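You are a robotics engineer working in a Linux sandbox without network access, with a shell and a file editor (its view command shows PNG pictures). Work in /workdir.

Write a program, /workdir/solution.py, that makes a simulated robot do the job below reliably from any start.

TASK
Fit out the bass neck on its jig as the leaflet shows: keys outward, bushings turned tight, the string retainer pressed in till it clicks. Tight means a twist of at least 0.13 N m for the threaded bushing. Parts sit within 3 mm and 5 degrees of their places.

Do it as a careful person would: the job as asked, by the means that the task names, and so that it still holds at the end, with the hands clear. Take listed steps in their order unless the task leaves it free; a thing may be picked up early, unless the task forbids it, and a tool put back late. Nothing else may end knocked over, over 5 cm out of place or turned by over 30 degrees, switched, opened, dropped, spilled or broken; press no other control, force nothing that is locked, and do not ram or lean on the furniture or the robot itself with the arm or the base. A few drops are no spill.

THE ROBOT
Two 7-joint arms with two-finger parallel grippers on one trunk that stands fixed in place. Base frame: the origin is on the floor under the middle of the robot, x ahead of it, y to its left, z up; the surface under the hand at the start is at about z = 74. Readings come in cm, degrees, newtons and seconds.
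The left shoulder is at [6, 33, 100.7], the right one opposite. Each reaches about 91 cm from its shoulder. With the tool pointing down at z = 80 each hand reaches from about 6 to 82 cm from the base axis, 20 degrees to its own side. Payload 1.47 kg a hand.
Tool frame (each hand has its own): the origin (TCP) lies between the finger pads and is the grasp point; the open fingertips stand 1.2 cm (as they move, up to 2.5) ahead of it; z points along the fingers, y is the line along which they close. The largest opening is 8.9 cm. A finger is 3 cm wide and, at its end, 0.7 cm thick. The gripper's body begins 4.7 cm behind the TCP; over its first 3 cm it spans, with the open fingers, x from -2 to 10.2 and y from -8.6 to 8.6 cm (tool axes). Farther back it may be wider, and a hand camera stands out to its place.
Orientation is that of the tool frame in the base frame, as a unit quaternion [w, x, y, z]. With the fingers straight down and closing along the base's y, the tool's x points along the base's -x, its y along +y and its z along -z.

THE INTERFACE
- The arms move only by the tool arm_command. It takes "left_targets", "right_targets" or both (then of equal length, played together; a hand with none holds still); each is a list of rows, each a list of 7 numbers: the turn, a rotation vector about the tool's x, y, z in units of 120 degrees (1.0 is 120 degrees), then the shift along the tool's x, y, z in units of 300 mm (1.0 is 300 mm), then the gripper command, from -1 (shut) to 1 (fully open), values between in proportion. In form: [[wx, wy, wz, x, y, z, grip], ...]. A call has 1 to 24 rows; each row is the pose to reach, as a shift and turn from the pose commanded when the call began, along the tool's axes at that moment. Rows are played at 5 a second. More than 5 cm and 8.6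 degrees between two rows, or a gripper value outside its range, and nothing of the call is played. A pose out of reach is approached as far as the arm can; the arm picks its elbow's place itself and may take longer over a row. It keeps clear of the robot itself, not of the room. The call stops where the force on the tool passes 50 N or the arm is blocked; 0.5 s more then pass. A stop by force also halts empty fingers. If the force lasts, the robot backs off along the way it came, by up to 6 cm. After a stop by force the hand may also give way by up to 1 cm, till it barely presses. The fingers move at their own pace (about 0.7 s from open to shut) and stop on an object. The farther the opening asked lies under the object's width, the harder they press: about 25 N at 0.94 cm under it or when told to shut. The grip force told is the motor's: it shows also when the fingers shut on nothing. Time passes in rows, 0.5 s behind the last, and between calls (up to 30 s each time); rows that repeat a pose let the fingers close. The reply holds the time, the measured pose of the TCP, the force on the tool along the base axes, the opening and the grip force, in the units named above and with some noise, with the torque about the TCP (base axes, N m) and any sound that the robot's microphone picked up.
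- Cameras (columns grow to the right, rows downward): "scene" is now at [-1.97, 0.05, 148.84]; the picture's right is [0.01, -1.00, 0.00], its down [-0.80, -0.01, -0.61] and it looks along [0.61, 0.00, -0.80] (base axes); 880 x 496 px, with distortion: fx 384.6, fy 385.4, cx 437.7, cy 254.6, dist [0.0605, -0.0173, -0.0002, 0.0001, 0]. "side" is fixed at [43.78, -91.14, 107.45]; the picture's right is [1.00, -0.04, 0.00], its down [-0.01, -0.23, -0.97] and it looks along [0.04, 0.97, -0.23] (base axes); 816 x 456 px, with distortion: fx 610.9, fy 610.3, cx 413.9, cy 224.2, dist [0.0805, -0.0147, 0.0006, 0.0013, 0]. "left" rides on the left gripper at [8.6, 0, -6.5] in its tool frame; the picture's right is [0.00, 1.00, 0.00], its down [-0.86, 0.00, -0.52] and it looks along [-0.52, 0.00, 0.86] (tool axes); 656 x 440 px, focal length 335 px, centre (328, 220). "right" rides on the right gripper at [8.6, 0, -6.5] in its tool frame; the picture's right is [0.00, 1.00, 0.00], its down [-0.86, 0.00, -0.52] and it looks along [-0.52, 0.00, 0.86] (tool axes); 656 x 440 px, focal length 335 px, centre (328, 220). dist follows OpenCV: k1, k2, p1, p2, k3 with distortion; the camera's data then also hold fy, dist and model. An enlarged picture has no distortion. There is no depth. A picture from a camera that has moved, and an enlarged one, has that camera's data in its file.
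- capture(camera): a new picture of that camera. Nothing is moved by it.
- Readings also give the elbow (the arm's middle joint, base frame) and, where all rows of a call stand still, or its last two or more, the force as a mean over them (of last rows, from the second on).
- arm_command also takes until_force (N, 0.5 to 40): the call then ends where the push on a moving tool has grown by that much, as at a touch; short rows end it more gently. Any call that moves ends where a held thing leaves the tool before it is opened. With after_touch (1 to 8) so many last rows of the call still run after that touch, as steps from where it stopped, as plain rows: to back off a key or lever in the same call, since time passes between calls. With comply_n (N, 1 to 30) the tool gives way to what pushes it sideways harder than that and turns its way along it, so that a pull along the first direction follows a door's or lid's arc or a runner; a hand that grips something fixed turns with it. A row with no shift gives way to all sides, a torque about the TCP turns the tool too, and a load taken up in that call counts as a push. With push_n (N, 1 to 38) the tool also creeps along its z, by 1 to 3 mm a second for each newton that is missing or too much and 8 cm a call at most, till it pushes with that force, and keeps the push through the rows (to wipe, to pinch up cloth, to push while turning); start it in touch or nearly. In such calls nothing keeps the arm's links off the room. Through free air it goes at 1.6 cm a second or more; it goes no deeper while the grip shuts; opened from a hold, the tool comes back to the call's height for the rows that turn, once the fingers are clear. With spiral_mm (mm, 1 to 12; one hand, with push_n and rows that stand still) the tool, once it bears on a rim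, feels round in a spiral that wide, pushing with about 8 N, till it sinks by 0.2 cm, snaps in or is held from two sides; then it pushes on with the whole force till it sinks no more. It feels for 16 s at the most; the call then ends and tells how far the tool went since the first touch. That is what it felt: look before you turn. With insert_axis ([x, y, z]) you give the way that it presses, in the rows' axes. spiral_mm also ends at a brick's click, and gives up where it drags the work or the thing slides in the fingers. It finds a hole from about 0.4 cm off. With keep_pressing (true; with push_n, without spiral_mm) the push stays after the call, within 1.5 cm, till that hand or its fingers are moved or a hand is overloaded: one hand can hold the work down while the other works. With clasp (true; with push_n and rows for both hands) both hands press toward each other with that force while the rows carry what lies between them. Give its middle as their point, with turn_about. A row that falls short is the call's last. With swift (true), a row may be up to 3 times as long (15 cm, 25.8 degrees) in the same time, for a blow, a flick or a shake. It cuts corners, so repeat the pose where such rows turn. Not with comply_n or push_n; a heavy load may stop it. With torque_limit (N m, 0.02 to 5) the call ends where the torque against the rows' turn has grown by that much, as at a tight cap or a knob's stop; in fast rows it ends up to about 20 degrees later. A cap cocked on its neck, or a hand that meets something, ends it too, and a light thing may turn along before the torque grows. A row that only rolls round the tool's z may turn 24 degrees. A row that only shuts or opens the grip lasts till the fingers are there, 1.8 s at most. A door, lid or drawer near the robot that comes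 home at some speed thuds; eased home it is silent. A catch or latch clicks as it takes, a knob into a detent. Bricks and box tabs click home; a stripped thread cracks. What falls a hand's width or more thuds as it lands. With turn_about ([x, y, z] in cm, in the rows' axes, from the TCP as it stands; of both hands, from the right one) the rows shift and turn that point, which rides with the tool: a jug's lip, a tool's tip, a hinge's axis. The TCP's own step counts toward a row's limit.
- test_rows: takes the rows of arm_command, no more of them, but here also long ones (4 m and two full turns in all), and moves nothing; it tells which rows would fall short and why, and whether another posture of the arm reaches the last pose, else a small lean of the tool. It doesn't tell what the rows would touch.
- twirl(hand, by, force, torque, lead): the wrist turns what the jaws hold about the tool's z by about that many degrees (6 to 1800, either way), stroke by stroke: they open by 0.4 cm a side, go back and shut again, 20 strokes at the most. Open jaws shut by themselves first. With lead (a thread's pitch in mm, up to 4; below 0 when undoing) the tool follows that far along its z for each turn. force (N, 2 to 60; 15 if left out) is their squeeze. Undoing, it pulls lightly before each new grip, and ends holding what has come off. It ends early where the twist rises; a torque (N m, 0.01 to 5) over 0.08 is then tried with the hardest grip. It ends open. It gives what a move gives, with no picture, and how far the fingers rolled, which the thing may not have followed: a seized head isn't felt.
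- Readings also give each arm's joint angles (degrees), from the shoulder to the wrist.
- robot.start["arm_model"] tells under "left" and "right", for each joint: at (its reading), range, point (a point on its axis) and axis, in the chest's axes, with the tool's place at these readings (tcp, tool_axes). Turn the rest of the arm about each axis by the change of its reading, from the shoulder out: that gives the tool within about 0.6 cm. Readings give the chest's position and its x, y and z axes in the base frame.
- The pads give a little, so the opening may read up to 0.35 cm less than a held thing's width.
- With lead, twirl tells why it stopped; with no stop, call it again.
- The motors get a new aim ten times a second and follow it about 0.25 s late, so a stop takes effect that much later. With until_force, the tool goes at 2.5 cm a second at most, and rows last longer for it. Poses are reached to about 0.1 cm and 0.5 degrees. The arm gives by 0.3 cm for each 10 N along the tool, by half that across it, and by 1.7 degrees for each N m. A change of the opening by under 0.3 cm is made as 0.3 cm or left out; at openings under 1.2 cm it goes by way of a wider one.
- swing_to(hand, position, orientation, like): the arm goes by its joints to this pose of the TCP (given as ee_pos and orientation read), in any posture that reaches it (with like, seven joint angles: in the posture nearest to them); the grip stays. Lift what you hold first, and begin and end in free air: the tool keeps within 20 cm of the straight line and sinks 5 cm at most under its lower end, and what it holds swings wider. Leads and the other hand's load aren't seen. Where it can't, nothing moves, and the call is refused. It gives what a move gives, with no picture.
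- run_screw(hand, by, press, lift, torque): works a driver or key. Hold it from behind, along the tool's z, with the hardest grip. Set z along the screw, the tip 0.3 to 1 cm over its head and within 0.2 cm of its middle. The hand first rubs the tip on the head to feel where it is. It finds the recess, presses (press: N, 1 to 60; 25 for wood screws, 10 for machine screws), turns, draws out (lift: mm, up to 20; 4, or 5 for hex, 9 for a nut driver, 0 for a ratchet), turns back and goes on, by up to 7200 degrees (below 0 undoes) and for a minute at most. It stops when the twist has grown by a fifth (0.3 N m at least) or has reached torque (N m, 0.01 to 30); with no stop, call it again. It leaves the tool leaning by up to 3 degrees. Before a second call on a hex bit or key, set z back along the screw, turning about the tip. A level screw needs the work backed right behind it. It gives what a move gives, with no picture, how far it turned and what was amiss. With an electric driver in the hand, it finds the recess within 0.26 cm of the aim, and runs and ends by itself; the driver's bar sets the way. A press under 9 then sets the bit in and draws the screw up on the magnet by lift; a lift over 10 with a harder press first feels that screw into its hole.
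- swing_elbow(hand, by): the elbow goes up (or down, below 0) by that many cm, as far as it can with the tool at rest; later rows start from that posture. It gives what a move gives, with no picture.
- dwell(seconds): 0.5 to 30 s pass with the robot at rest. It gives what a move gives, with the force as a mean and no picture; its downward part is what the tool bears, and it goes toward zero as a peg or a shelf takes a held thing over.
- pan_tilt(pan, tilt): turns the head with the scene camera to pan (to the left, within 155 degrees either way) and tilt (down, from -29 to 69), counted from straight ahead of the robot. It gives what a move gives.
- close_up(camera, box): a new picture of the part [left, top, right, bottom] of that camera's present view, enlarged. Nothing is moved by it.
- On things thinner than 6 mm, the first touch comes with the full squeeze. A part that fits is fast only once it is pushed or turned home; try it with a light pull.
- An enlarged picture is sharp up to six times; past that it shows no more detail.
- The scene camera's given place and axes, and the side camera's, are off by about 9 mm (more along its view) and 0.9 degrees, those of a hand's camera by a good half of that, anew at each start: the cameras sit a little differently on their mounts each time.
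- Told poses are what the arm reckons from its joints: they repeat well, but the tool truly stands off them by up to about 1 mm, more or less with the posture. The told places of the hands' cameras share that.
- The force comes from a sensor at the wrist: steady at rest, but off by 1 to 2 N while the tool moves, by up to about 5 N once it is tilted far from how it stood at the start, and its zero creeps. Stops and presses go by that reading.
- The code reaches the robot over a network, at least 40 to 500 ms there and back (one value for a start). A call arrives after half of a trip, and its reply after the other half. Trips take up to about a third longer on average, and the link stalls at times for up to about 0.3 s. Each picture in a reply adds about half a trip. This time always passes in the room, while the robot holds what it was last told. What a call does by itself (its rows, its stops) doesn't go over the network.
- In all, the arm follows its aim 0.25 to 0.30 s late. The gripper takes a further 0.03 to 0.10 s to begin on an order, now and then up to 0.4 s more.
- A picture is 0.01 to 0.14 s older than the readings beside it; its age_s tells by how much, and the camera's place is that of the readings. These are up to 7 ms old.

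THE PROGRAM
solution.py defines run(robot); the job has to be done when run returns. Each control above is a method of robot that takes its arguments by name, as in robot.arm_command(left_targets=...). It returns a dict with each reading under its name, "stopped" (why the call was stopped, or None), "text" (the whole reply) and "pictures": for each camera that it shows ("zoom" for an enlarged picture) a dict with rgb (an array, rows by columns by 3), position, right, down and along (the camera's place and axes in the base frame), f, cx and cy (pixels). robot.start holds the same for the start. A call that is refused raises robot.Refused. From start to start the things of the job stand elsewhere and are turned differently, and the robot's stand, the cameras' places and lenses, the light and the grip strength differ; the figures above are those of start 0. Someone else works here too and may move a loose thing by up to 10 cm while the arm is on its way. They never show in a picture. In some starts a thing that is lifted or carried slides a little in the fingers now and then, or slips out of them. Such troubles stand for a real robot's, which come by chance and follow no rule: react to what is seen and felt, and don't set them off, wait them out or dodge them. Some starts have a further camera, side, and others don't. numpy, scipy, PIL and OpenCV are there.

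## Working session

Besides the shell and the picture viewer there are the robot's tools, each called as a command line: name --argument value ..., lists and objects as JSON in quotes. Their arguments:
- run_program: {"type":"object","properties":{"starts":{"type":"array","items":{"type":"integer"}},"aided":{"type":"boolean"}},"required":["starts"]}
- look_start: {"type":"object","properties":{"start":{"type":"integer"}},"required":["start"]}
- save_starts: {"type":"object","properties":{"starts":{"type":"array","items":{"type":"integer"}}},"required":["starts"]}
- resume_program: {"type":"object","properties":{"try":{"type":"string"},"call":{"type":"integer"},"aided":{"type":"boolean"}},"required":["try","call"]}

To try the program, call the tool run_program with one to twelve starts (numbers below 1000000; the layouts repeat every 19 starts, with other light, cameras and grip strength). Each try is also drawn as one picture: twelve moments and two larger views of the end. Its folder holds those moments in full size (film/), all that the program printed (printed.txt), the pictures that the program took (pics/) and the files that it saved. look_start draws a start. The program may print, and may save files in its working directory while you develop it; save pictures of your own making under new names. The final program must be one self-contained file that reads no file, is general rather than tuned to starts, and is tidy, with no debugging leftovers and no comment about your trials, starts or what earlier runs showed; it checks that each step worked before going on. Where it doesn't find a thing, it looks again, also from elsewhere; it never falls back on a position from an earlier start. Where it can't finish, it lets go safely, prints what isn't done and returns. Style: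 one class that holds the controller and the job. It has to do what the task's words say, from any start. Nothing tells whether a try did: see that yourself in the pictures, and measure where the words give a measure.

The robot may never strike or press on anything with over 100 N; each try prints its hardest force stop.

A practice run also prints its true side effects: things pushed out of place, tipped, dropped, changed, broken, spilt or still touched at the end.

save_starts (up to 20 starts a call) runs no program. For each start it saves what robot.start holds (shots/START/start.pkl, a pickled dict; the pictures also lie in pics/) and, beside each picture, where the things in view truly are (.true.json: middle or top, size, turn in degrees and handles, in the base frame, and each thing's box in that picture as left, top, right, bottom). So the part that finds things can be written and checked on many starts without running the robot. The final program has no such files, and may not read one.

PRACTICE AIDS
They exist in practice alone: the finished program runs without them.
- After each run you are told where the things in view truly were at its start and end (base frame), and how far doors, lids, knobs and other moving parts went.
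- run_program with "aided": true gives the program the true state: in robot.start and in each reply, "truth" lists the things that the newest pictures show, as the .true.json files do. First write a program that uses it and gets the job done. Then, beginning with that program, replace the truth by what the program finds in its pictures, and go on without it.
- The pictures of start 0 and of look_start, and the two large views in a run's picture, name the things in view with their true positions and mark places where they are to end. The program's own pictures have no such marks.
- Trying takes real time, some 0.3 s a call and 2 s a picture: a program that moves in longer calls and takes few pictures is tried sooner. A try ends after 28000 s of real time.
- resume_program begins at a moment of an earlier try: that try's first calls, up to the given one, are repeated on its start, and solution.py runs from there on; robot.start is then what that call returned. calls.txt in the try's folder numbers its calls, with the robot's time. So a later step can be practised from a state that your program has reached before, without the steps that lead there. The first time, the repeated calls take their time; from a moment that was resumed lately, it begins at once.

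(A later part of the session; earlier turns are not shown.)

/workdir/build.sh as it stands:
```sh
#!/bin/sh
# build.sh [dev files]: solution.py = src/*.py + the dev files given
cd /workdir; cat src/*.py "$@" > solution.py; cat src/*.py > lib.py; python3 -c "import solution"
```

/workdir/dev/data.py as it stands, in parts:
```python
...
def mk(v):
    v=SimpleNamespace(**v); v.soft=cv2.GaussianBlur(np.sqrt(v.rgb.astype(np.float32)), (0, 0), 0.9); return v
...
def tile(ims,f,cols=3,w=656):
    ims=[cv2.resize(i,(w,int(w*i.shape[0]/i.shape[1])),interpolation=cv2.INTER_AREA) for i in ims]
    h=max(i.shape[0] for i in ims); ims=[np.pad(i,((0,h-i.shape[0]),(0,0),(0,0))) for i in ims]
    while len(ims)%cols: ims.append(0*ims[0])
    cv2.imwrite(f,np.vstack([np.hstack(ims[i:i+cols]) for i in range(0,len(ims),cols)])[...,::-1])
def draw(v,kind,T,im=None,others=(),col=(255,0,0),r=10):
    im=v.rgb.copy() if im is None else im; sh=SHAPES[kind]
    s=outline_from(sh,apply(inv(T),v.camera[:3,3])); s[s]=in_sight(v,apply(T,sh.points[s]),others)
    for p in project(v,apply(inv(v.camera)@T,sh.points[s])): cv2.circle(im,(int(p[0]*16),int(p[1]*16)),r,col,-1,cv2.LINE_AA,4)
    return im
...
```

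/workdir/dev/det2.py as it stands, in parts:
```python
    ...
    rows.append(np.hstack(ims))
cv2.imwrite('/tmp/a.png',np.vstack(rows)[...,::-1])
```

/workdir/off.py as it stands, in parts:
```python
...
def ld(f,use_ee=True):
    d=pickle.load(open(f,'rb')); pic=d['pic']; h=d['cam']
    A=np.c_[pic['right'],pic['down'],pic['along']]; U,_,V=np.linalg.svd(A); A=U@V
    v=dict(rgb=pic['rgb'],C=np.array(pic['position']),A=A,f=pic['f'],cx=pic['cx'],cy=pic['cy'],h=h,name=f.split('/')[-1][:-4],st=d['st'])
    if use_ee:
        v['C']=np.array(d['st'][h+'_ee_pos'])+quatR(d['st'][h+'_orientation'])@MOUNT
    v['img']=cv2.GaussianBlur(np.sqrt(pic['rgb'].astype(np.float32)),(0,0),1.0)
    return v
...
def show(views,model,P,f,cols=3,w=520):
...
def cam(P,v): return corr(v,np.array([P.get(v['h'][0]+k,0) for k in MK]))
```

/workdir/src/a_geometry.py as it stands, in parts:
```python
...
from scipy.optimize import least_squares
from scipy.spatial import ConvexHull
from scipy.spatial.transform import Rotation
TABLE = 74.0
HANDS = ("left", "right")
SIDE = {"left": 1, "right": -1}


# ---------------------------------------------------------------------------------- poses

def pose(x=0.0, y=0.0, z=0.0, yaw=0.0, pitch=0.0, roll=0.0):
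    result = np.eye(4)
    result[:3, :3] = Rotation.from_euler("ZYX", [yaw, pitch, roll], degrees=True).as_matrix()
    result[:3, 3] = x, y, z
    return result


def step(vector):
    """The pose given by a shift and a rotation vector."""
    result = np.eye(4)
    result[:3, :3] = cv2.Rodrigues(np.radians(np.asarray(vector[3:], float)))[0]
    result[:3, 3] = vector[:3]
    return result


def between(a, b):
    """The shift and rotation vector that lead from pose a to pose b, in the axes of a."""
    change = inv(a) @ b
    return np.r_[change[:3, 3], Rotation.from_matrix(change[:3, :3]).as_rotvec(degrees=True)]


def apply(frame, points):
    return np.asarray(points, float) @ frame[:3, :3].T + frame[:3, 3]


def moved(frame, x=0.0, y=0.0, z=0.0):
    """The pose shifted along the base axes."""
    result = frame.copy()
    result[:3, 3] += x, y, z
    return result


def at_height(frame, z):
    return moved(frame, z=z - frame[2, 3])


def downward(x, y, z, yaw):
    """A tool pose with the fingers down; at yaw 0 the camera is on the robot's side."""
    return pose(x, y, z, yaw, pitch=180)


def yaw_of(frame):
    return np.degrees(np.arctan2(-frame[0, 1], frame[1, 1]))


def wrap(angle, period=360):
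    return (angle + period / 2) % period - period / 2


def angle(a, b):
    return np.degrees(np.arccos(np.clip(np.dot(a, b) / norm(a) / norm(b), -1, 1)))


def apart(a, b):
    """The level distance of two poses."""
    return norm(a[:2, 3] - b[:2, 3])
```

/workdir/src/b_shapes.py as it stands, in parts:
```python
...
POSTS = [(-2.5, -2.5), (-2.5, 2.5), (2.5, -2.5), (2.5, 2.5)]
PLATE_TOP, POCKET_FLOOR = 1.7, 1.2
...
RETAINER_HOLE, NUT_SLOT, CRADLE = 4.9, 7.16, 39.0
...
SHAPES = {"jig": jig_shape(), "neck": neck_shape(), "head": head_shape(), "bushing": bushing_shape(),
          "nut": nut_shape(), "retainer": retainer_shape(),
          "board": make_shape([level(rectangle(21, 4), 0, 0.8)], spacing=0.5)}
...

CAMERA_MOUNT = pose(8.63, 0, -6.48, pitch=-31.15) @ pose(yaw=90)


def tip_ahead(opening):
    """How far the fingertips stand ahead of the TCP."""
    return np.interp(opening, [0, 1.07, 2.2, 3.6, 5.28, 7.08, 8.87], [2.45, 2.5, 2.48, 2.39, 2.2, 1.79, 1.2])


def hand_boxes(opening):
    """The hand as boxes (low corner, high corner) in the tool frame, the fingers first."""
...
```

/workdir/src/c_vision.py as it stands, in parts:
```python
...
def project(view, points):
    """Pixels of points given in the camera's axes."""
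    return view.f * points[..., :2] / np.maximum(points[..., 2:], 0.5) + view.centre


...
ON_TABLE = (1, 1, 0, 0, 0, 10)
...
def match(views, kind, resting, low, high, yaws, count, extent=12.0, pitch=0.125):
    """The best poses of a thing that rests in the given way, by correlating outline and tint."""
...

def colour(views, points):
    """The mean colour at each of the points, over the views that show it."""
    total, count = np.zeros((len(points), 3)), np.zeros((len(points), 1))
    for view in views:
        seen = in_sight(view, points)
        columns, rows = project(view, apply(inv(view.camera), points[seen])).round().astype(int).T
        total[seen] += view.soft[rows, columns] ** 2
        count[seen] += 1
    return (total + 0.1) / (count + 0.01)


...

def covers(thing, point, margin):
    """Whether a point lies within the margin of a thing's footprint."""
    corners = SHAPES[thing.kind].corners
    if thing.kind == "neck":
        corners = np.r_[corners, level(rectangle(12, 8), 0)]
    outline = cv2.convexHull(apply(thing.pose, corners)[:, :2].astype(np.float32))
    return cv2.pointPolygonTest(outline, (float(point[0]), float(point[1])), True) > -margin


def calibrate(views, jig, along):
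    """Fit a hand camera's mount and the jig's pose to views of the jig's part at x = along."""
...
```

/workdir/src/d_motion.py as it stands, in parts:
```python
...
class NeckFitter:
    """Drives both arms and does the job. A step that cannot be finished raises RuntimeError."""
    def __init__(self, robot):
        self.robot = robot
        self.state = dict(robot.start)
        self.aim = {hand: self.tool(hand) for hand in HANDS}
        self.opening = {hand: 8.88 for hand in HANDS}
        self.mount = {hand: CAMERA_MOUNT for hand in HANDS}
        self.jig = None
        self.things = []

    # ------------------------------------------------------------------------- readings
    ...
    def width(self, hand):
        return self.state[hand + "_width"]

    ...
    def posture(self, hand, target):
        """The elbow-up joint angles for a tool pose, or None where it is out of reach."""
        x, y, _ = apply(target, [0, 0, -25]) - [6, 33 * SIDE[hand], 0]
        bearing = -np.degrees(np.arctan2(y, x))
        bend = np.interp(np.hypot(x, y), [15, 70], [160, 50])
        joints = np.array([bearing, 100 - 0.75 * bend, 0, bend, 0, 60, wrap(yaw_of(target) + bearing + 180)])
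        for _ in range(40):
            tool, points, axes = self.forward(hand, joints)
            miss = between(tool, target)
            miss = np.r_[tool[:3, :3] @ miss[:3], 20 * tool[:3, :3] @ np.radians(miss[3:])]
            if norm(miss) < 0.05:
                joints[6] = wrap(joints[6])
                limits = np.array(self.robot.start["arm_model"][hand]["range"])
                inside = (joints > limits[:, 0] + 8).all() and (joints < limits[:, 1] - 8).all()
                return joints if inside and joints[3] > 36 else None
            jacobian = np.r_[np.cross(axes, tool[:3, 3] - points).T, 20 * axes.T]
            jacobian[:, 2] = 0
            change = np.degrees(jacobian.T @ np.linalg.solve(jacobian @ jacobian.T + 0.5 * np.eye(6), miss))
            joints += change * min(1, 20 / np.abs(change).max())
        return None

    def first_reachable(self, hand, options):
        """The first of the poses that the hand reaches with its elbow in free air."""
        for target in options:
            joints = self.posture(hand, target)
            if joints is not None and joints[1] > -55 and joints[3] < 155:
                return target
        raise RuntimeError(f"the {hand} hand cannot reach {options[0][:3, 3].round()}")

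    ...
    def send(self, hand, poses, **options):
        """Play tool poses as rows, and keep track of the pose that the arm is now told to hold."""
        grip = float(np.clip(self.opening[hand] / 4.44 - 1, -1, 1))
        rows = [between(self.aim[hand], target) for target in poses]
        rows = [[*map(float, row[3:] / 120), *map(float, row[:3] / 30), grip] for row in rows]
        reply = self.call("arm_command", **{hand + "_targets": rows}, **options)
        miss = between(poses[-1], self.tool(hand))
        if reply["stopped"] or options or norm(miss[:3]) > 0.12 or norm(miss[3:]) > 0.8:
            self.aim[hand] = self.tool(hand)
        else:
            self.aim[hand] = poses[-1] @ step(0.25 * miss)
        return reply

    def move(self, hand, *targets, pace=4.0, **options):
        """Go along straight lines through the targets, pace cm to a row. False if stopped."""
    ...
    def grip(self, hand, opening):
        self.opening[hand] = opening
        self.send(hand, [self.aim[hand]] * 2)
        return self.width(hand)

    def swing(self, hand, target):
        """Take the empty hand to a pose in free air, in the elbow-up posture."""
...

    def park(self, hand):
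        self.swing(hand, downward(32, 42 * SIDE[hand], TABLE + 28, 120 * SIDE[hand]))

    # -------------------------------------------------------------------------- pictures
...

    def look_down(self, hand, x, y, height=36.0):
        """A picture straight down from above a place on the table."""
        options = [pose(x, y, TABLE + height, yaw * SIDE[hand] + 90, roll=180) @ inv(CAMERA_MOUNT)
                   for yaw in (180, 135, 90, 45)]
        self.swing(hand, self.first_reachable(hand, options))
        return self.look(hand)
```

```bash
cd /workdir && python3 - <<'EOF'
s=open('src/c_vision.py').read()
a=s.index('def colour('); b=s.index('def covers(')
open('dev/colour_unused.py','w').write(s[a:b])
s=s[:a]+s[b:]
open('src/c_vision.py','w').write(s)
s=open('src/d_motion.py').read()
s=s.replace('''        if reply["stopped"] or options or norm''','''        if reply["stopped"] or norm''')
s=s.replace("inside = (joints > limits[:, 0] + 8).all() and (joints < limits[:, 1] - 8).all()","inside = (joints > limits[:, 0] + 8).all() and (joints < limits[:, 1] - 6).all()")
s=s.replace('''        self.swing(hand, downward(32, 42 * SIDE[hand], TABLE + 28, 120 * SIDE[hand]))
''','''        rest = downward(32, 45 * SIDE[hand], TABLE + 28, 120 * SIDE[hand])
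        if norm(between(self.tool(hand), rest)[:3]) > 1:
            self.rise(hand)
            self.swing(hand, rest)
''')
s=s.replace('''    def park(self, hand):''','''    def rise(self, hand):
        """Draw the hand straight up into free air."""
        if self.aim[hand][2, 3] < TABLE + FREE_AIR - 1:
            self.move(hand, at_height(self.aim[hand], TABLE + FREE_AIR))

    def travel(self, hand, target):
        """Take the empty hand to a pose by way of free air, with the other hand out of its way."""
        self.park(OTHER[hand])
        self.rise(hand)
        above = at_height(target, max(target[2, 3], TABLE + FREE_AIR))
        self.swing(hand, above)
        if target[2, 3] < above[2, 3] and not self.move(hand, target):
            raise RuntimeError(f"the {hand} hand met something on its way down")

    def park(self, hand):''')
a=s.index('    def look_down(')
s=s[:a]+'''    def look_down(self, hand, x, y):
        """A picture straight down, with the given place amid the part that the fingers leave free."""
        options = [pose(x, y, TABLE + 36, yaw * SIDE[hand] + 90, roll=180) @ pose(y=5) @ inv(CAMERA_MOUNT)
                   for yaw in (180, 135, 90, 45)]
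        self.travel(hand, self.first_reachable(hand, options))
        return self.look(hand)

    def look_at(self, hand, point, yaw, height, span, aside=0.0):
        """An enlarged picture of a point, with the fingers pointing down from a height above it."""
        options = [downward(*point, yaw + turn) @ pose(pitch=lean) @ pose(0.6 * height - 4.7, aside, -height)
                   for lean in (0, 15, -15) for turn in (0, 40, -40, 80, -80)]
        self.travel(hand, self.first_reachable(hand, options))
        return self.look(hand, point, span)

'''
s=s.replace('''        self.jig = None
        self.things = []
''','''        self.jig = {}
        self.things = []
        self.ruled_out = []
        self.held = {}
''')
s=s.replace("joints[1] > -55 and joints[3] < 155","joints[1] > -55 and joints[3] < 160")
open('src/d_motion.py','w').write(s)
s=open('src/a_geometry.py').read()
s=s.replace('''SIDE = {"left": 1, "right": -1}
''','''SIDE = {"left": 1, "right": -1}
OTHER = {"left": "right", "right": "left"}
FREE_AIR = 14.0  # the TCP's height over the table at which the fingers clear all the work
''')
open('src/a_geometry.py','w').write(s)
s=open('src/b_shapes.py').read()
s=s.replace('''TINTS =''','''# For each loose thing: how many there are, the least score of a match, its turns and how it rests.
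LOOSE = {"neck": (1, 0.45, range(0, 360, 3), [pose()]),
         "board": (1, 0.7, range(0, 180, 3), [pose()]),
         "head": (4, 0.4, range(0, 360, 5), [pose()]),
         "bushing": (4, 0.4, range(0, 60, 10), [pose()]),
         "nut": (1, 0.36, range(0, 180, 5), [pose()]),
         "retainer": (1, 0.33, range(0, 360, 10), [pose(z=0.8, pitch=90), pose(z=0.4, pitch=180)])}
TINTS =''')
s=s.replace('''
CAMERA_MOUNT =''','''WORK_AREA = np.array([(-29, -20.5, 0), (51, 25, 0)])  # the bench round the jig, in the jig's axes

CAMERA_MOUNT =''')
open('src/b_shapes.py','w').write(s)
EOF
cat > src/e_finding.py <<'EOF'
    # --------------------------------------------------------------------------- finding

    def find_jig(self):
        """Find the jig, then calibrate each hand's camera on the end of it that lies nearer."""
        for x, y in ((58, 17), (44, 17), (72, 17), (58, -5), (58, 35)):
            view = self.look_down("left", x, y)
            found = match([view], "jig", pose(z=TABLE), (x - 18, y - 25), (x + 18, y + 25), range(-111, -68, 3), 1)
            if found and found[0][1] > 0.6:
                break
        else:
            raise RuntimeError("the jig was not found")
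        jig = refine([view], "jig", found[0][0])[0]
        for hand, along in (("left", 0), ("right", CRADLE)):
            point, side = apply(jig, [along, 0, PLATE_TOP]), SIDE[hand]
            views = [self.look_at(hand, point, yaw * side, height, 13, aside * side)
                     for yaw, height, aside in ((200, 18, 8), (200, 13, -8), (110, 13, 0), (20, 13, 8), (20, 20, -8))]
            self.mount[hand], jig, support = calibrate(views, jig, along)
            if support < 0.5:
                raise RuntimeError(f"the {hand} camera could not be calibrated")
            self.jig[hand] = jig
        self.things.append(SimpleNamespace(kind="jig", pose=self.jig["left"], fixed=True))

    def on_jig(self, along, across):
        return apply(self.jig["left"], [along, across, 0])[:2]

    def loose(self, kind):
        return [thing for thing in self.things if thing.kind == kind and not thing.fixed]

    def missing(self, kind):
        return LOOSE[kind][0] - sum(thing.kind == kind for thing in self.things)

    def survey(self):
        """Find every loose thing afresh, looking from further places while any is missing."""
        rounds = ([("left", -12, -9), ("left", -3, 11), ("left", 13, -9), ("right", 37, -9), ("right", 33, 11)],
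                  [("right", 44, 0), ("right", 24, -4), ("left", 2, -14), ("left", -20, 4), ("left", 14, 8)])
        corners = apply(self.jig["left"], WORK_AREA)[:, :2]
        views = []
        for places in rounds:
            views += [self.look_down(hand, *self.on_jig(along, across)) for hand, along, across in places]
            self.things = [thing for thing in self.things if thing.fixed]
            for kind in LOOSE:
                self.spot(views, kind, corners.min(axis=0), corners.max(axis=0))
            if not any(self.missing(kind) for kind in LOOSE if kind != "board"):
                return

    def candidates(self, views, kind, low, high, count):
        _, least, yaws, restings = LOOSE[kind]
        found = [each for resting in restings
                 for each in match(views, kind, moved(resting, z=TABLE), low, high, yaws, count)]
        return [frame for frame, score in sorted(found, key=lambda each: -each[1]) if score > least]

    def spot(self, views, kind, low, high):
        """Add the missing things of a kind that the views show."""
        for frame in self.candidates(views, kind, low, high, 25) if self.missing(kind) else []:
            taken = any(covers(thing, frame[:3, 3], 0.3) for thing in self.things if thing.kind != "board")
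            known_false = any(kind == other and apart(frame, place) < 1 for other, place in self.ruled_out)
            if self.missing(kind) and not taken and not known_false:
                self.things.append(SimpleNamespace(kind=kind, pose=frame, fixed=False))

    def screens(self, *left_out):
        """The known things that may hide an edge, for the fitting functions."""
        return [(thing.pose, SHAPES[thing.kind].planes, 0.08) for thing in self.things
                if not any(thing is each for each in left_out)]

    def inspect(self, hand, thing):
        """Look at a small part from near by and correct its pose. Returns the view."""
        view = self.look_at(hand, thing.pose[:3, 3], 70 * SIDE[hand], 13, 13 if thing.kind == "head" else 7, 4)
        place = thing.pose[:2, 3]
        fits = [refine([view], thing.kind, frame, (1, 1, 0.1, 0, 0, 10), others=self.screens(thing))
                for frame in self.candidates([view], thing.kind, place - 2, place + 2, 1)]
        frame, support = max(fits, key=lambda fit: fit[1], default=(None, 0))
        if support < 0.35:
            self.ruled_out.append((thing.kind, thing.pose))
            raise RuntimeError(f"the {thing.kind} is not where it was seen")
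        thing.pose = frame
        return view

EOF
cat > src/f_handling.py <<'EOF'
    # -------------------------------------------------------------------------- handling

    def obstacles(self, *left_out):
        """Points on all known things, and on a fence round the work area that stands for the rest."""
        (left, near, _), (right, far, _) = WORK_AREA
        rails = [np.linspace(a, b, 60) for z in (3, 6, 9) for a, b in (
            ((left - 5, near, z), (left - 5, far, z)), ((right + 5, near, z), (right + 5, far, z)),
            ((left, far + z / 2, z), (right, far + z / 2, z)))]
        return np.vstack([apply(self.jig["left"], np.vstack(rails)),
                          *(apply(thing.pose, SHAPES[thing.kind].points) for thing in self.things
                            if not any(thing is each for each in left_out))])

    def choose_grasp(self, hand, thing, goals):
        """The best grasp with which the hand can take the thing and bring it to one of the goals.

        Returns the grasp and that goal, or None.
        """
        obstacles = self.obstacles(thing)
        obstacles = obstacles[norm(obstacles[:, :2] - thing.pose[:2, 3], axis=1) < 16]
        options = []
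        for grasp in grasps(thing):
            room = clearance(grasp.tool, grasp.opening, obstacles)
            if room > 0.08:
                options.append((grasp.cost + 4 * max(0, 0.6 - room), grasp))
        for _, grasp in sorted(options, key=lambda option: option[0]):
            for goal in goals:
                if all(self.within_reach(hand, tool) for tool in (grasp.tool, goal @ inv(thing.pose) @ grasp.tool)):
                    return grasp, goal
        return None

    def within_reach(self, hand, tool):
        """Whether the hand reaches a pose and the free air above it, with wrist roll to spare."""
        postures = [self.posture(hand, target) for target in (tool, at_height(tool, TABLE + FREE_AIR))]
        return all(joints is not None and abs(joints[6]) < 150 for joints in postures)

    def take(self, hand, thing, grasp, first_view):
        """Check the thing's pose from over the grasp, grip it and lift it a little."""
        hold = inv(thing.pose) @ grasp.tool
        self.opening[hand] = grasp.opening
        self.travel(hand, moved(grasp.tool, z=4))
        view = self.look(hand, thing.pose[:3, 3], 10 if thing.kind == "head" else 6)
        spread, others = (0.3, 0.3, 0.3, 0, 0, 5), self.screens(thing)
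        frame, _ = refine([first_view, view], thing.kind, thing.pose, spread, 0.2, others)
        thing.pose, support = refine([view], thing.kind, frame, reach=0.1, others=others)
        if support < 0.3:
            raise RuntimeError(f"the {thing.kind} has moved")
        if not self.move(hand, thing.pose @ hold, until_force=5):
            raise RuntimeError(f"the fingers met something over the {thing.kind}")
        self.grip(hand, 0)
        self.held[hand] = SimpleNamespace(thing=thing, pose=inv(self.tool(hand)) @ thing.pose, width=grasp.width)
        self.held[hand].pose = self.centred(self.held[hand].pose, hold)
        self.move(hand, moved(self.aim[hand], z=1.5), pace=1)
        self.check_hold(hand)

    def centred(self, held, hold):
        return moved(held, y=inv(hold)[1, 3] - held[1, 3])

    def check_hold(self, hand):
        held = self.held[hand]
        if not -0.4 < self.width(hand) - held.width < 0.25:
            raise RuntimeError(f"the {held.thing.kind} is not properly in the fingers")

    def sight_held(self, hand, span):
        """Measure how the held thing sits in the fingers. Returns the view."""
        self.check_hold(hand)
        held = self.held[hand]
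        view = self.look(hand, (self.tool(hand) @ held.pose)[:3, 3], span)
        frame, support = refine([view], held.thing.kind, view.tool @ held.pose, (0.3, 0.1, 0.1, 0.5, 5, 5),
                                axes=view.tool)
        if support < 0.3:
            raise RuntimeError(f"the {held.thing.kind} has slipped in the fingers")
        held.pose, held.thing.pose = inv(view.tool) @ frame, frame
        return view

    def carry(self, hand, goal):
        """Bring the held thing to a pose, just high enough to clear what lies on the way."""
        held, start = self.held[hand], self.aim[hand]
        target = goal @ inv(held.pose)
        joints, now = self.posture(hand, target), self.state[hand + "_joint angles"]
        if joints is None:
            raise RuntimeError(f"the {hand} hand cannot bring the {held.thing.kind} to its place")
        bearing = yaw_of(target) - yaw_of(start)
        turn = joints[6] - now[6] - joints[0] + self.posture(hand, start)[0]
        turn += wrap(bearing - turn)
        shift, lean = target[:3, 3] - start[:3, 3], between(start, pose(yaw=-turn) @ target)[3:]
        count = int(np.ceil(max(norm(shift) / 2.5, (abs(turn) + norm(lean)) / 7, 1)))
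        path = []
        for share in np.arange(count + 1) / count:
            frame = pose(yaw=share * turn) @ start @ step([0, 0, 0, *share * lean])
            path.append(moved(frame, *(start[:3, 3] + share * shift - frame[:3, 3])))
        load = np.r_[apply(held.pose, SHAPES[held.thing.kind].points), box_corners(hand_boxes(held.width))]
        obstacles = self.obstacles(held.thing)
        lifts = [headroom(apply(frame, load), obstacles) for frame in path]
        lifts = [max(lift - 1.5 * max(0, abs(i - k) - 1) for k, lift in enumerate(lifts)) for i in range(len(path))]
        if not self.move(hand, *(moved(frame, z=lift) for frame, lift in zip(path, lifts)), target, pace=3):
            raise RuntimeError(f"the {held.thing.kind} met something on its way")
        self.check_hold(hand)

    def release(self, hand, spare=0.8):
        """Open the fingers a little and draw them up. Returns the thing."""
        held = self.held.pop(hand)
        held.thing.pose = self.tool(hand) @ held.pose
        self.grip(hand, self.width(hand) + spare)
        self.move(hand, moved(self.aim[hand], z=3), pace=1.5)
        return held.thing

    def depth_left(self, hand, goal):
        return (self.tool(hand) @ self.held[hand].pose)[2, 3] - goal[2, 3]

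    def insert(self, hand, goal, depth):
        """Lower the held thing into a seat of that depth, feeling for it if it lands on the rim."""
        target = goal @ inv(self.held[hand].pose)
        self.move(hand, moved(target, z=depth + 0.3))
        self.move(hand, moved(target, z=-0.25), pace=0.2, until_force=4)
        if self.depth_left(hand, goal) > depth / 2:
            self.send(hand, [self.aim[hand]] * 4, push_n=10, spiral_mm=3)
        return self.depth_left(hand, goal) < depth / 2

EOF
cat > src/g_job.py <<'EOF'
    # --------------------------------------------------------------------------- the job

    def fetch(self, kind, goals):
        """Have the left hand take a loose part for one of the goals. Returns that goal."""
        thing = min(self.loose(kind), key=lambda each: apart(each.pose, goals[0]))
        view = self.inspect("left", thing)
        grasp, goal = self.choose_grasp("left", thing, goals)
        self.take("left", thing, grasp, view)
        return goal

    def fit_head(self, x, y):
        """Put a machine head into a pocket, its key pointing away from the jig's middle line."""
        seat = pose(x, y, POCKET_FLOOR, 0 if y < 0 else 180)
        self.fetch("head", [self.jig["left"] @ seat])
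        self.carry("left", self.jig["left"] @ moved(seat, z=1.6))
        view = self.sight_held("left", 14)
        jig, _ = refine([view], "jig", self.jig["left"], (0.1, 0.1, 0, 0, 0, 0.3), 0.15, self.screens(self.things[0]))
        if not self.insert("left", jig @ seat, PLATE_TOP - POCKET_FLOOR):
            raise RuntimeError("the machine head did not go into its pocket")
        thing = self.release("left")
        thing.pose, thing.fixed = jig @ seat, True

    def work(self):
        self.find_jig()
        self.survey()
        for x, y in POSTS:
            self.fit_head(x, y)


def run(robot):
    NeckFitter(robot).work()
EOF
cat > src/c_zgrasps.py <<'EOF'
# --------------------------------------------------------------------------------- grasps

def grasp_at(frame, point, yaw, lean, depth, width, spare, cost=0.0):
    """A grasp from above on a point of a thing, which lies depth cm behind the fingertips."""
    tool = downward(*apply(frame, point), yaw_of(frame) + yaw) @ pose(pitch=lean) @ pose(z=depth - tip_ahead(width))
    return SimpleNamespace(tool=tool, width=width, opening=width + spare, cost=cost + abs(lean) / 15)


def grasps(thing):
    """The ways to take a thing as it lies."""
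    frame = thing.pose
    if thing.kind == "head":
        return [grasp_at(frame, (0, 0, 3.8), yaw, lean, 1.4, 0.9, 1.4, abs(wrap(yaw - 90)) / 90)
                for yaw in range(0, 360, 15) for lean in (0, -20, 20)]
    return []


def clearance(tool, opening, points):
    """The least distance from the hand to the points."""
    boxes, local = hand_boxes(opening), apply(inv(tool), points)
    return norm(np.maximum(boxes[:, :1] - local, local - boxes[:, 1:]).clip(0), axis=2).min(initial=9)


def box_corners(boxes):
    return np.array([(box[i, 0], box[j, 1], box[k, 2]) for box in boxes for i, j, k in np.ndindex(2, 2, 2)])


def headroom(load, obstacles):
    """How far the load's points must be raised to pass over the obstacles' points."""
    low, high = load[:, :2].min(axis=0) - 1, load[:, :2].max(axis=0) + 1
    obstacles = obstacles[((obstacles[:, :2] > low) & (obstacles[:, :2] < high)).all(axis=1)]
    pairs = KDTree(load[:, :2]).sparse_distance_matrix(KDTree(obstacles[:, :2]), 1.0, output_type="ndarray")
    overlap = obstacles[pairs["j"], 2] - load[pairs["i"], 2]
    return max(0, overlap.max(initial=-9) + 0.8, TABLE + PLATE_TOP + 0.6 - load[:, 2].min())


EOF
sed -i 's/from scipy.spatial import ConvexHull/from scipy.spatial import ConvexHull, KDTree/' src/a_geometry.py
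cat > dev/log.py <<'EOF'


# ---- dev hooks
import pickle, time, os, traceback
np.set_printoptions(precision=2, suppress=True, linewidth=200)
DEV = SimpleNamespace(n=0, pic=0, f=None, truth={})
_call, _refine, _look = NeckFitter.call, refine, NeckFitter.look
def call(self, control, **a):
    DEV.f = self; DEV.n += 1
    r = _call(self, control, **a)
    for t in r.get('truth', []): DEV.truth[(t['name'], tuple(t['centre']))] = t
    if control in ('capture', 'close_up'): return r
    h = a.get('hand') or ('left' if 'left_targets' in a else 'right')
    T = self.tool(h)
    o = {k: v for k, v in a.items() if k not in ('left_targets', 'right_targets', 'hand', 'position', 'orientation', 'like')}
    import sys
    who = '<'.join(sys._getframe(i).f_code.co_name for i in (2, 3, 4) if sys._getframe(i - 1).f_code.co_name != 'run') if True else ''
    print('#%d %.0fs %s %s %s n=%d' % (DEV.n, r['time'], who, control[:5], h[0], len(a.get(h + '_targets', []))), o or '', T[:3, 3], 'yaw %.1f tilt %.1f w %.2f' % (yaw_of(T), angle(T[:3, 2], [0, 0, -1]), r[h + '_width']), 'F', r[h + '_contact_force'],
          'q', np.round(r[h + '_joint angles']).astype(int).tolist(), r['stopped'] or '')
    extra = [l for l in r['text'].split('\n') if not l.startswith(('time', 'left_', 'right_', 'chest', 'head pan', 'truth')) and len(l) < 500 and l.strip() and l.strip() != str(r['stopped']).strip()]
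    ks = [k for k in r if not k.startswith(('left_', 'right_')) and k not in ('time', 'stopped', 'text', 'pictures', 'truth', 'chest position', 'chest axes', 'head pan, tilt')]
    if ks: print('    ', {k: r[k] for k in ks})
    return r
def look(self, hand, point=None, span=None):
    v = _look(self, hand, point, span); DEV.pic += 1; v.n = DEV.n
    d = dict(vars(v)); del d['soft']; pickle.dump(d, open('v%03d.pkl' % DEV.n, 'wb'))
    return v
def refine(views, kind, frame, spread=ON_TABLE, reach=0.3, others=(), axes=None):
    T, s = _refine(views, kind, frame, spread, reach, others, axes)
    import sys
    d = between(frame, T) if axes is None else np.r_[(inv(axes) @ T)[:3, 3] - (inv(axes) @ frame)[:3, 3], axes[:3, :3].T @ frame[:3, :3] @ between(frame, T)[3:]]
    print('   fit', sys._getframe(1).f_code.co_name, kind, [v.n for v in views], 'sup %.2f' % s, T[:3, 3], 'yaw %.1f' % yaw_of(T), 'd', d)
    pickle.dump(dict(kind=kind, frame=frame, T=T, spread=spread, reach=reach, others=others, axes=axes, views=[v.n for v in views]), open('f%03d_%s_%d.pkl' % (DEV.n, kind, len([f for f in os.listdir('.') if f.startswith('f%03d_' % DEV.n)])), 'wb'))
    return T, s
NeckFitter.call, NeckFitter.look = call, look
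def dump(f):
    pickle.dump(dict(mount=f.mount, jig=f.jig, things=f.things, held=f.held, opening=f.opening), open('state%03d.pkl' % DEV.n, 'wb'))
def wrapm(name):
    fn = getattr(NeckFitter, name, None)
    if fn is None: return
    def w(self, *a, **k):
        dump(self); print('==', name, a, 'call', DEV.n)
        out = fn(self, *a, **k)
        if name == 'survey': print('   things', [(t.kind, t.pose[:2, 3].round(1).tolist(), round(yaw_of(t.pose))) for t in self.things if not t.fixed])
        if name == 'find_jig': print('   jig', [(J[:2, 3], round(yaw_of(J), 2), between(CAMERA_MOUNT, self.mount[h])) for h, J in self.jig.items()])
        dump(self)
        return out
    setattr(NeckFitter, name, w)
for _n in ('find_jig', 'survey', 'fit_head', 'fit_neck', 'fit_bushing', 'fit_nut', 'fit_retainer'): wrapm(_n)
_run = run
def run(robot):
    import sys, io
    real = sys.stdout; sys.stdout = open('log.txt', 'w', buffering=1); t = time.time()
    try: (globals().get('dev_run') or _run)(robot)
    except Exception: traceback.print_exc(file=sys.stdout)
    finally: sys.stdout.close(); sys.stdout = real
    L = open('log.txt').read().split('\n')
    print('real %.0fs' % (time.time() - t), '|'.join(l[:150] for l in L if l and not l.startswith(('#', '  ', '==')))[-600:])
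def restore(robot, path):
    f = NeckFitter(robot); s = pickle.load(open(path, 'rb')); vars(f).update(s); DEV.n = int(path[-7:-4]); return f
EOF
./build.sh dev/log.py
```

```text
(no output)
```

run_program --starts '[0]' --aided true

```text
start 0: the program ran to its end; ended at 120 s after 57 calls; force stops 0; side effects: none; picture: runs/007_start0/film.png
truly, at the start (base frame, cm): machine head middle [61.9, 34.4, 76.4], turned -137.0 degrees; machine head middle [63.5, 19.8, 76.4], turned -17.0 degrees; machine head middle [44.7, 5.8, 76.4], turned 143.0 degrees; machine head middle [39.4, 27.0, 76.4], turned -82.0 degrees; bass neck middle [69.1, -11.1, 75.0], turned -92.0 degrees; bone nut middle [46.7, 12.8, 74.6], turned -101.0 degrees; threaded bushing middle [37.8, -20.2, 74.8], turned 78.0 degrees; threaded bushing middle [48.6, -16.7, 74.8], turned -25.0 degrees; threaded bushing middle [47.4, -6.8, 74.8], turned 141.0 degrees; threaded bushing middle [38.5, -2.5, 74.8], turned -157.0 degrees; string retainer middle [50.7, -32.2, 74.8], turned -6.0 degrees; bushing board middle [43.3, -22.5, 74.9], turned -90.0 degrees; power lead middle [47.5, -46.2, 74.2]; power plug middle [58.7, -44.1, 74.5], turned 90.0 degrees; burnt valve middle [45.8, 54.0, 79.2], turned -90.0 degrees
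truly, at the end (base frame, cm): machine head middle [61.9, 34.4, 76.4], turned -137.0 degrees; machine head middle [51.7, 18.6, 77.6], turned -90.0 degrees; machine head middle [44.7, 5.8, 76.4], turned 143.0 degrees; machine head middle [39.4, 27.0, 76.4], turned -82.0 degrees; bass neck middle [69.1, -11.1, 75.0], turned -92.0 degrees; bone nut middle [46.7, 12.8, 74.6], turned -101.0 degrees; threaded bushing middle [37.8, -20.2, 74.8], turned 78.0 degrees; threaded bushing middle [48.6, -16.7, 74.8], turned -25.0 degrees; threaded bushing middle [47.4, -6.8, 74.8], turned 141.0 degrees; threaded bushing middle [38.5, -2.5, 74.8], turned -157.0 degrees; string retainer middle [50.7, -32.2, 74.8], turned -6.0 degrees; scrap tray middle [60.3, 50.5, 75.5], turned -90.0 degrees; burnt valve middle [45.8, 54.0, 79.2], turned -90.0 degrees; valve holder middle [45.8, 54.0, 74.9], turned -90.0 degrees; power lead middle [47.5, -46.2, 74.2]; patch lead middle [47.3, -54.7, 74.3]
real 69s Traceback (most recent call last):|RuntimeError: the head is not where it was seen
```

```bash
cd /workdir && cat > dev/ov.py <<'EOF'
# ov.py rundir out cols w item...   item = fit file prefix (f045_head_0) or view (v045)
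from data import *
R=sys.argv[1]; R=R if '/' in R else glob.glob('/workdir/runs/%03d_start%s'%(int(R.split(':')[0]),R.split(':')[1] if ':' in R else '*'))[0]
ims=[]
for it in sys.argv[4:]:
    for f in sorted(glob.glob(R+'/'+it+'*.pkl')):
        d=pickle.load(open(f,'rb'))
        if it[0]=='v': im=d['rgb'].copy()
        else:
            v=mk(pickle.load(open(R+'/v%03d.pkl'%d['views'][-1],'rb'))); im=draw(v,d['kind'],d['T'],others=d['others'])
        cv2.putText(im,f.split('/')[-1][:-4],(4,16),0,.55,(255,255,0)); ims.append(im)
tile(ims,'/tmp/a.png',int(sys.argv[2]),int(sys.argv[3]))
EOF
grep -v swing runs/007_start0/log.txt | cut -c1-260; cd dev; python3 ov.py 7 3 560 f04 f05 v057
```

```text
== find_jig () call 0
   fit find_jig jig [3] sup 0.98 [56.47 15.96 74.  ] yaw -90.3 d [-0.02  0.04  0.    0.    0.   -0.35]
   jig [(array([56.3, 16. ]), np.float64(-89.89), array([ 0.29,  0.23,  0.08, -0.03, -0.55, -0.51])), (array([56.36, 16.03]), np.float64(-90.07), array([-0.21,  0.51,  0.09,  0.28, -0.17,  0.76]))]
== survey () call 24
   things [('neck', [69.8, 7.1], -93), ('board', [43.4, -22.5], 90), ('head', [43.4, 4.1], 145), ('head', [64.0, 21.9], -15), ('head', [41.4, 27.3], -80), ('head', [63.3, 33.1], -135), ('bushing', [48.6, -16.7], 30), ('bushing', [47.4, -6.7], 20), ('bushing', 
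== fit_head (-2.5, -2.5) call 36
#39 80s send<<genexpr><move arm_c l n=2  [59.14 20.47 87.07] yaw 70.1 tilt 0.4 w 8.87 F [0.2, 0.3, 0.3] q [12, 20, 1, 107, 0, 52, -97] 
     {"left joints allow a turn about the tool's z of": [80.0, -310.0]}
   fit inspect head [40] sup 0.59 [64.1  21.83 73.89] yaw -17.3 d [ 0.08  0.02 -0.11  0.    0.   -2.32]
#42 83s send<<genexpr><move arm_c l n=3  [64.05 21.95 82.77] yaw 87.9 tilt 0.2 w 2.29 F [-0.2, 0.2, -0.2] q [12, 32, -2, 97, 1, 51, -82] 
     {"left joints allow a turn about the tool's z of": [120.0, -290.0]}
   fit take head [40, 43] sup 0.63 [64.1  21.83 73.91] yaw -16.8 d [-0.   -0.    0.02  0.    0.    0.51]
   fit take head [43] sup 0.66 [64.1  21.83 73.91] yaw -16.6 d [0.  0.  0.  0.  0.  0.2]
#44 86s send<<genexpr><move arm_c l n=2 {'until_force': 5} [64.13 21.84 78.81] yaw 88.4 tilt 0.2 w 2.29 F [-0.1, 0.1, -0.1] q [12, 36, -1, 98, 1, 47, -81] 
     {"left joints allow a turn about the tool's z of": [120.0, -290.0]}
#45 87s send<grip<take arm_c l n=2  [64.14 21.84 78.81] yaw 88.4 tilt 0.2 w 0.87 F [-0.1, 0.2, -0.1] q [12, 36, -1, 98, 1, 47, -81] 
     {"left joints allow a turn about the tool's z of": [120.0, -290.0]}
#46 88s send<<genexpr><move arm_c l n=3  [64.11 21.81 80.3 ] yaw 88.4 tilt 0.2 w 0.87 F [-0.1, 0.2, -0.5] q [12, 34, -1, 97, 1, 48, -81] 
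     {"left joints allow a turn about the tool's z of": [120.0, -290.0]}
#47 92s send<<genexpr><move arm_c l n=14  [53.82 18.45 81.69] yaw 15.1 tilt 0.3 w 0.87 F [-0.1, -0.1, -0.7] q [3, 18, 15, 121, -7, 42, -143] 
     {"left joints allow a turn about the tool's z of": [70.0, -360.0]}
   fit sight_held head [48] sup 0.55 [53.8  18.5  76.93] yaw -89.7 d [-0.02  0.08 -0.13 -0.81 -1.48 -0.13]
   fit fit_head jig [48] sup 0.80 [56.25 15.99 74.  ] yaw -89.9 d [ 0.01 -0.05  0.    0.    0.   -0.04]
#49 93s send<<genexpr><move arm_c l n=2  [53.85 18.5  80.8 ] yaw 15.1 tilt 1.5 w 0.87 F [-0.2, 0.1, -0.7] q [2, 20, 15, 120, -6, 42, -145] 
     {"left joints allow a turn about the tool's z of": [60.0, -360.0]}
#50 94s send<<genexpr><move arm_c l n=7 {'until_force': 4} [53.91 18.51 80.47] yaw 15.1 tilt 1.5 w 0.87 F [0.3, 0.2, -0.2] q [2, 20, 15, 120, -6, 41, -144] stopped in row 4 (left hand): the force on the tool changed by as much as was asked; the commanded pose 
     {"left joints allow a turn about the tool's z of": [60.0, -360.0], 'stopped in row 4 (left hand)': "the force on the tool changed by as much as was asked; the commanded pose now lies on the row's line, as far along as the tool got"}
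#51 112s send<insert<fit_head arm_c l n=4 {'push_n': 10, 'spiral_mm': 3} [53.62 18.63 79.94] yaw 13.5 tilt 2.0 w 0.87 F [-0.3, -6.6, 7.0] q [0, 21, 16, 121, -6, 40, -146] 
     {"left joints allow a turn about the tool's z of": [60.0, -360.0], 'the left tool went since the first touch': [-0.28, 0.16, -0.51]}
#52 113s send<grip<release arm_c l n=2  [53.61 18.62 79.95] yaw 13.5 tilt 2.0 w 1.68 F [0.1, 0.2, -0.1] q [0, 21, 16, 121, -6, 40, -146] 
     {"left joints allow a turn about the tool's z of": [60.0, -360.0]}
#53 115s send<<genexpr><move arm_c l n=4  [53.52 19.23 82.36] yaw 13.4 tilt 2.1 w 1.68 F [-0.1, 0.1, -0.2] q [0, 18, 17, 120, -5, 44, -147] 
     {"left joints allow a turn about the tool's z of": [30.0, -360.0]}
== fit_head (-2.5, 2.5) call 53
#54 116s send<<genexpr><move arm_c l n=3  [53.52 19.18 88.06] yaw 13.4 tilt 2.0 w 1.68 F [0.1, 0.1, -0.1] q [-1, 12, 18, 117, -3, 53, -149] 
     {"left joints allow a turn about the tool's z of": [30.0, -330.0]}
#56 119s send<<genexpr><move arm_c l n=2  [58.41 31.54 87.03] yaw 70.0 tilt 0.1 w 1.68 F [0.1, 0.3, 0.0] q [0, 16, 1, 113, -1, 51, -108] 
     {"left joints allow a turn about the tool's z of": [70.0, -320.0]}
Traceback (most recent call last):
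  File "solution.py", line 963, in run
    try: (globals().get('dev_run') or _run)(robot)
         ~~~~~~~~~~~~~~~~~~~~~~~~~~~~~~~~~~^^^^^^^
  File "solution.py", line 909, in run
    NeckFitter(robot).work()
    ~~~~~~~~~~~~~~~~~~~~~~^^
  File "solution.py", line 905, in work
    self.fit_head(x, y)
    ~~~~~~~~~~~~~^^^^^^
  File "solution.py", line 952, in w
    out = fn(self, *a, **k)
  File "solution.py", line 892, in fit_head
    self.fetch("head", [self.jig["left"] @ seat])
    ~~~~~~~~~~^^^^^^^^^^^^^^^^^^^^^^^^^^^^^^^^^^^
  File "solution.py", line 884, in fetch
    view = self.inspect("left", thing)
  File "solution.py", line 757, in inspect
    raise RuntimeError(f"the {thing.kind} is not where it was seen")
RuntimeError: the head is not where it was seen
```

View /tmp/a.png

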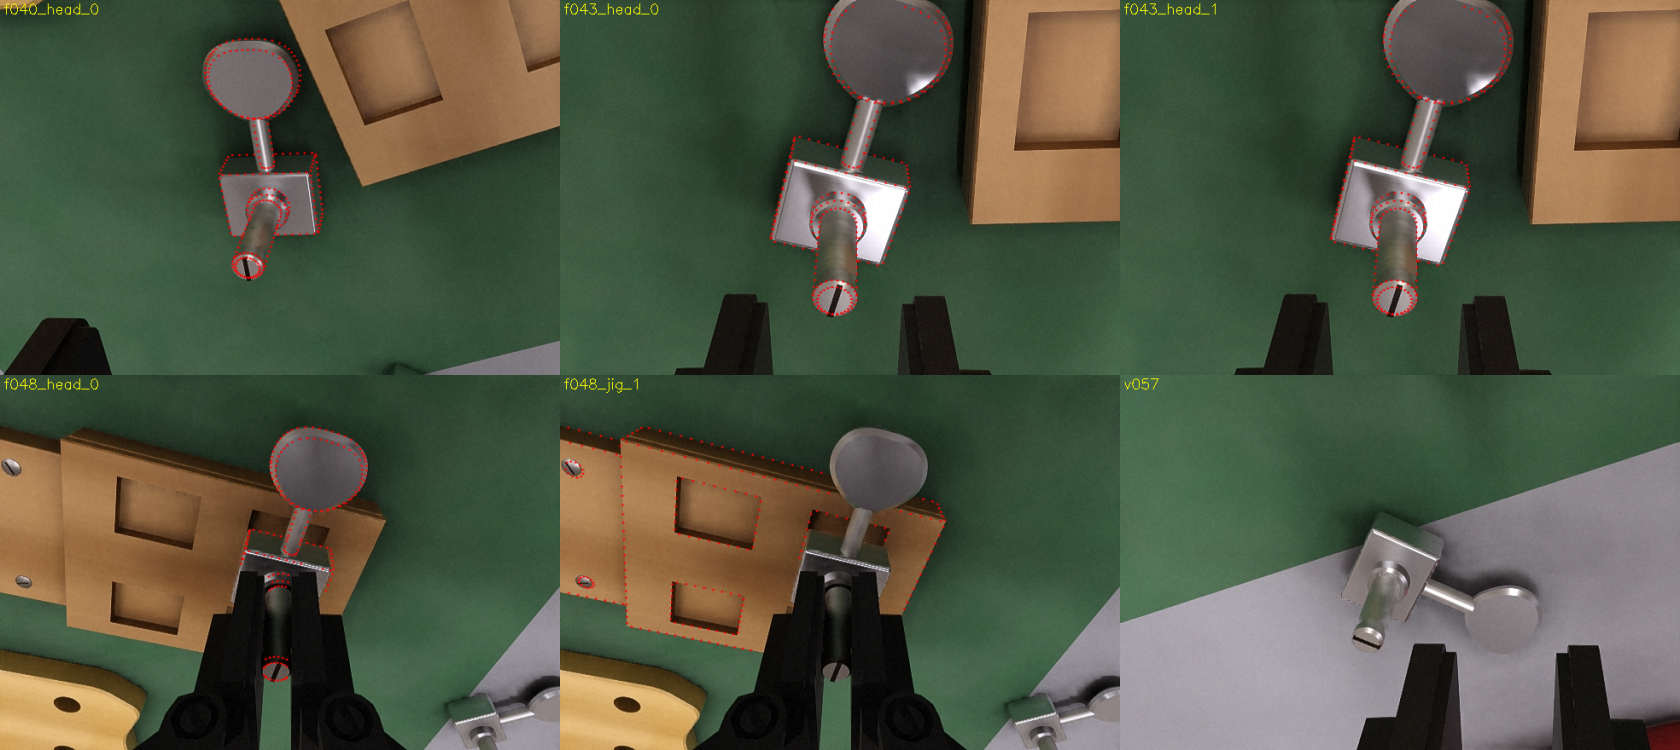

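```bash
cd /workdir && sed -n 50,54p runs/007_start0/calls.txt | cut -c1-700; cat > dev/headfit.py <<'EOF'
import sys; sys.path.insert(0,'/workdir')
from data import *
import off
P=pickle.load(open('/workdir/pl.pkl','rb'))
V=[off.ld(f) for f in sorted(glob.glob('/workdir/runs/004_start0/M0*.pkl'))]
ims=[]
T=pose(43.4,4.1,74,143)
for v in V:
    w=off.cam(P,v); cam=np.eye(4); cam[:3,:3]=w['A']; cam[:3,3]=w['C']
    u=mk(dict(rgb=v['rgb'],camera=cam,tool=cam,fingers=[],f=v['f'],centre=np.array([v['cx'],v['cy']])-.5,hand='left'))
    ims.append(u)
T,s=refine(ims,'head',T); print(T[:3,3],yaw_of(T),s)
pickle.dump(([{k:x for k,x in vars(u).items() if k!='soft'} for u in ims],T),open('/workdir/dev/headviews.pkl','wb'))
def crop(u):
    im=draw(u,'head',T,r=7); p=project(u,apply(inv(u.camera)@T,SHAPES['head'].corners)); c=(p.min(0)+p.max(0))/2
    return cv2.resize(cv2.getRectSubPix(im,(320,320),tuple(c)),None,fx=1.8,fy=1.8,interpolation=cv2.INTER_CUBIC)
tile([crop(u) for u in ims],'/tmp/a.png',3,576)
EOF
cd dev; python3 headfit.py
```

```text
50 94.4 s arm_command
51 111.6 s arm_command
52 113.3 s arm_command
53 114.8 s arm_command
54 116.3 s arm_command
[43.392  4.104 74.   ] 142.58616607925285 0.5940885872713975
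```

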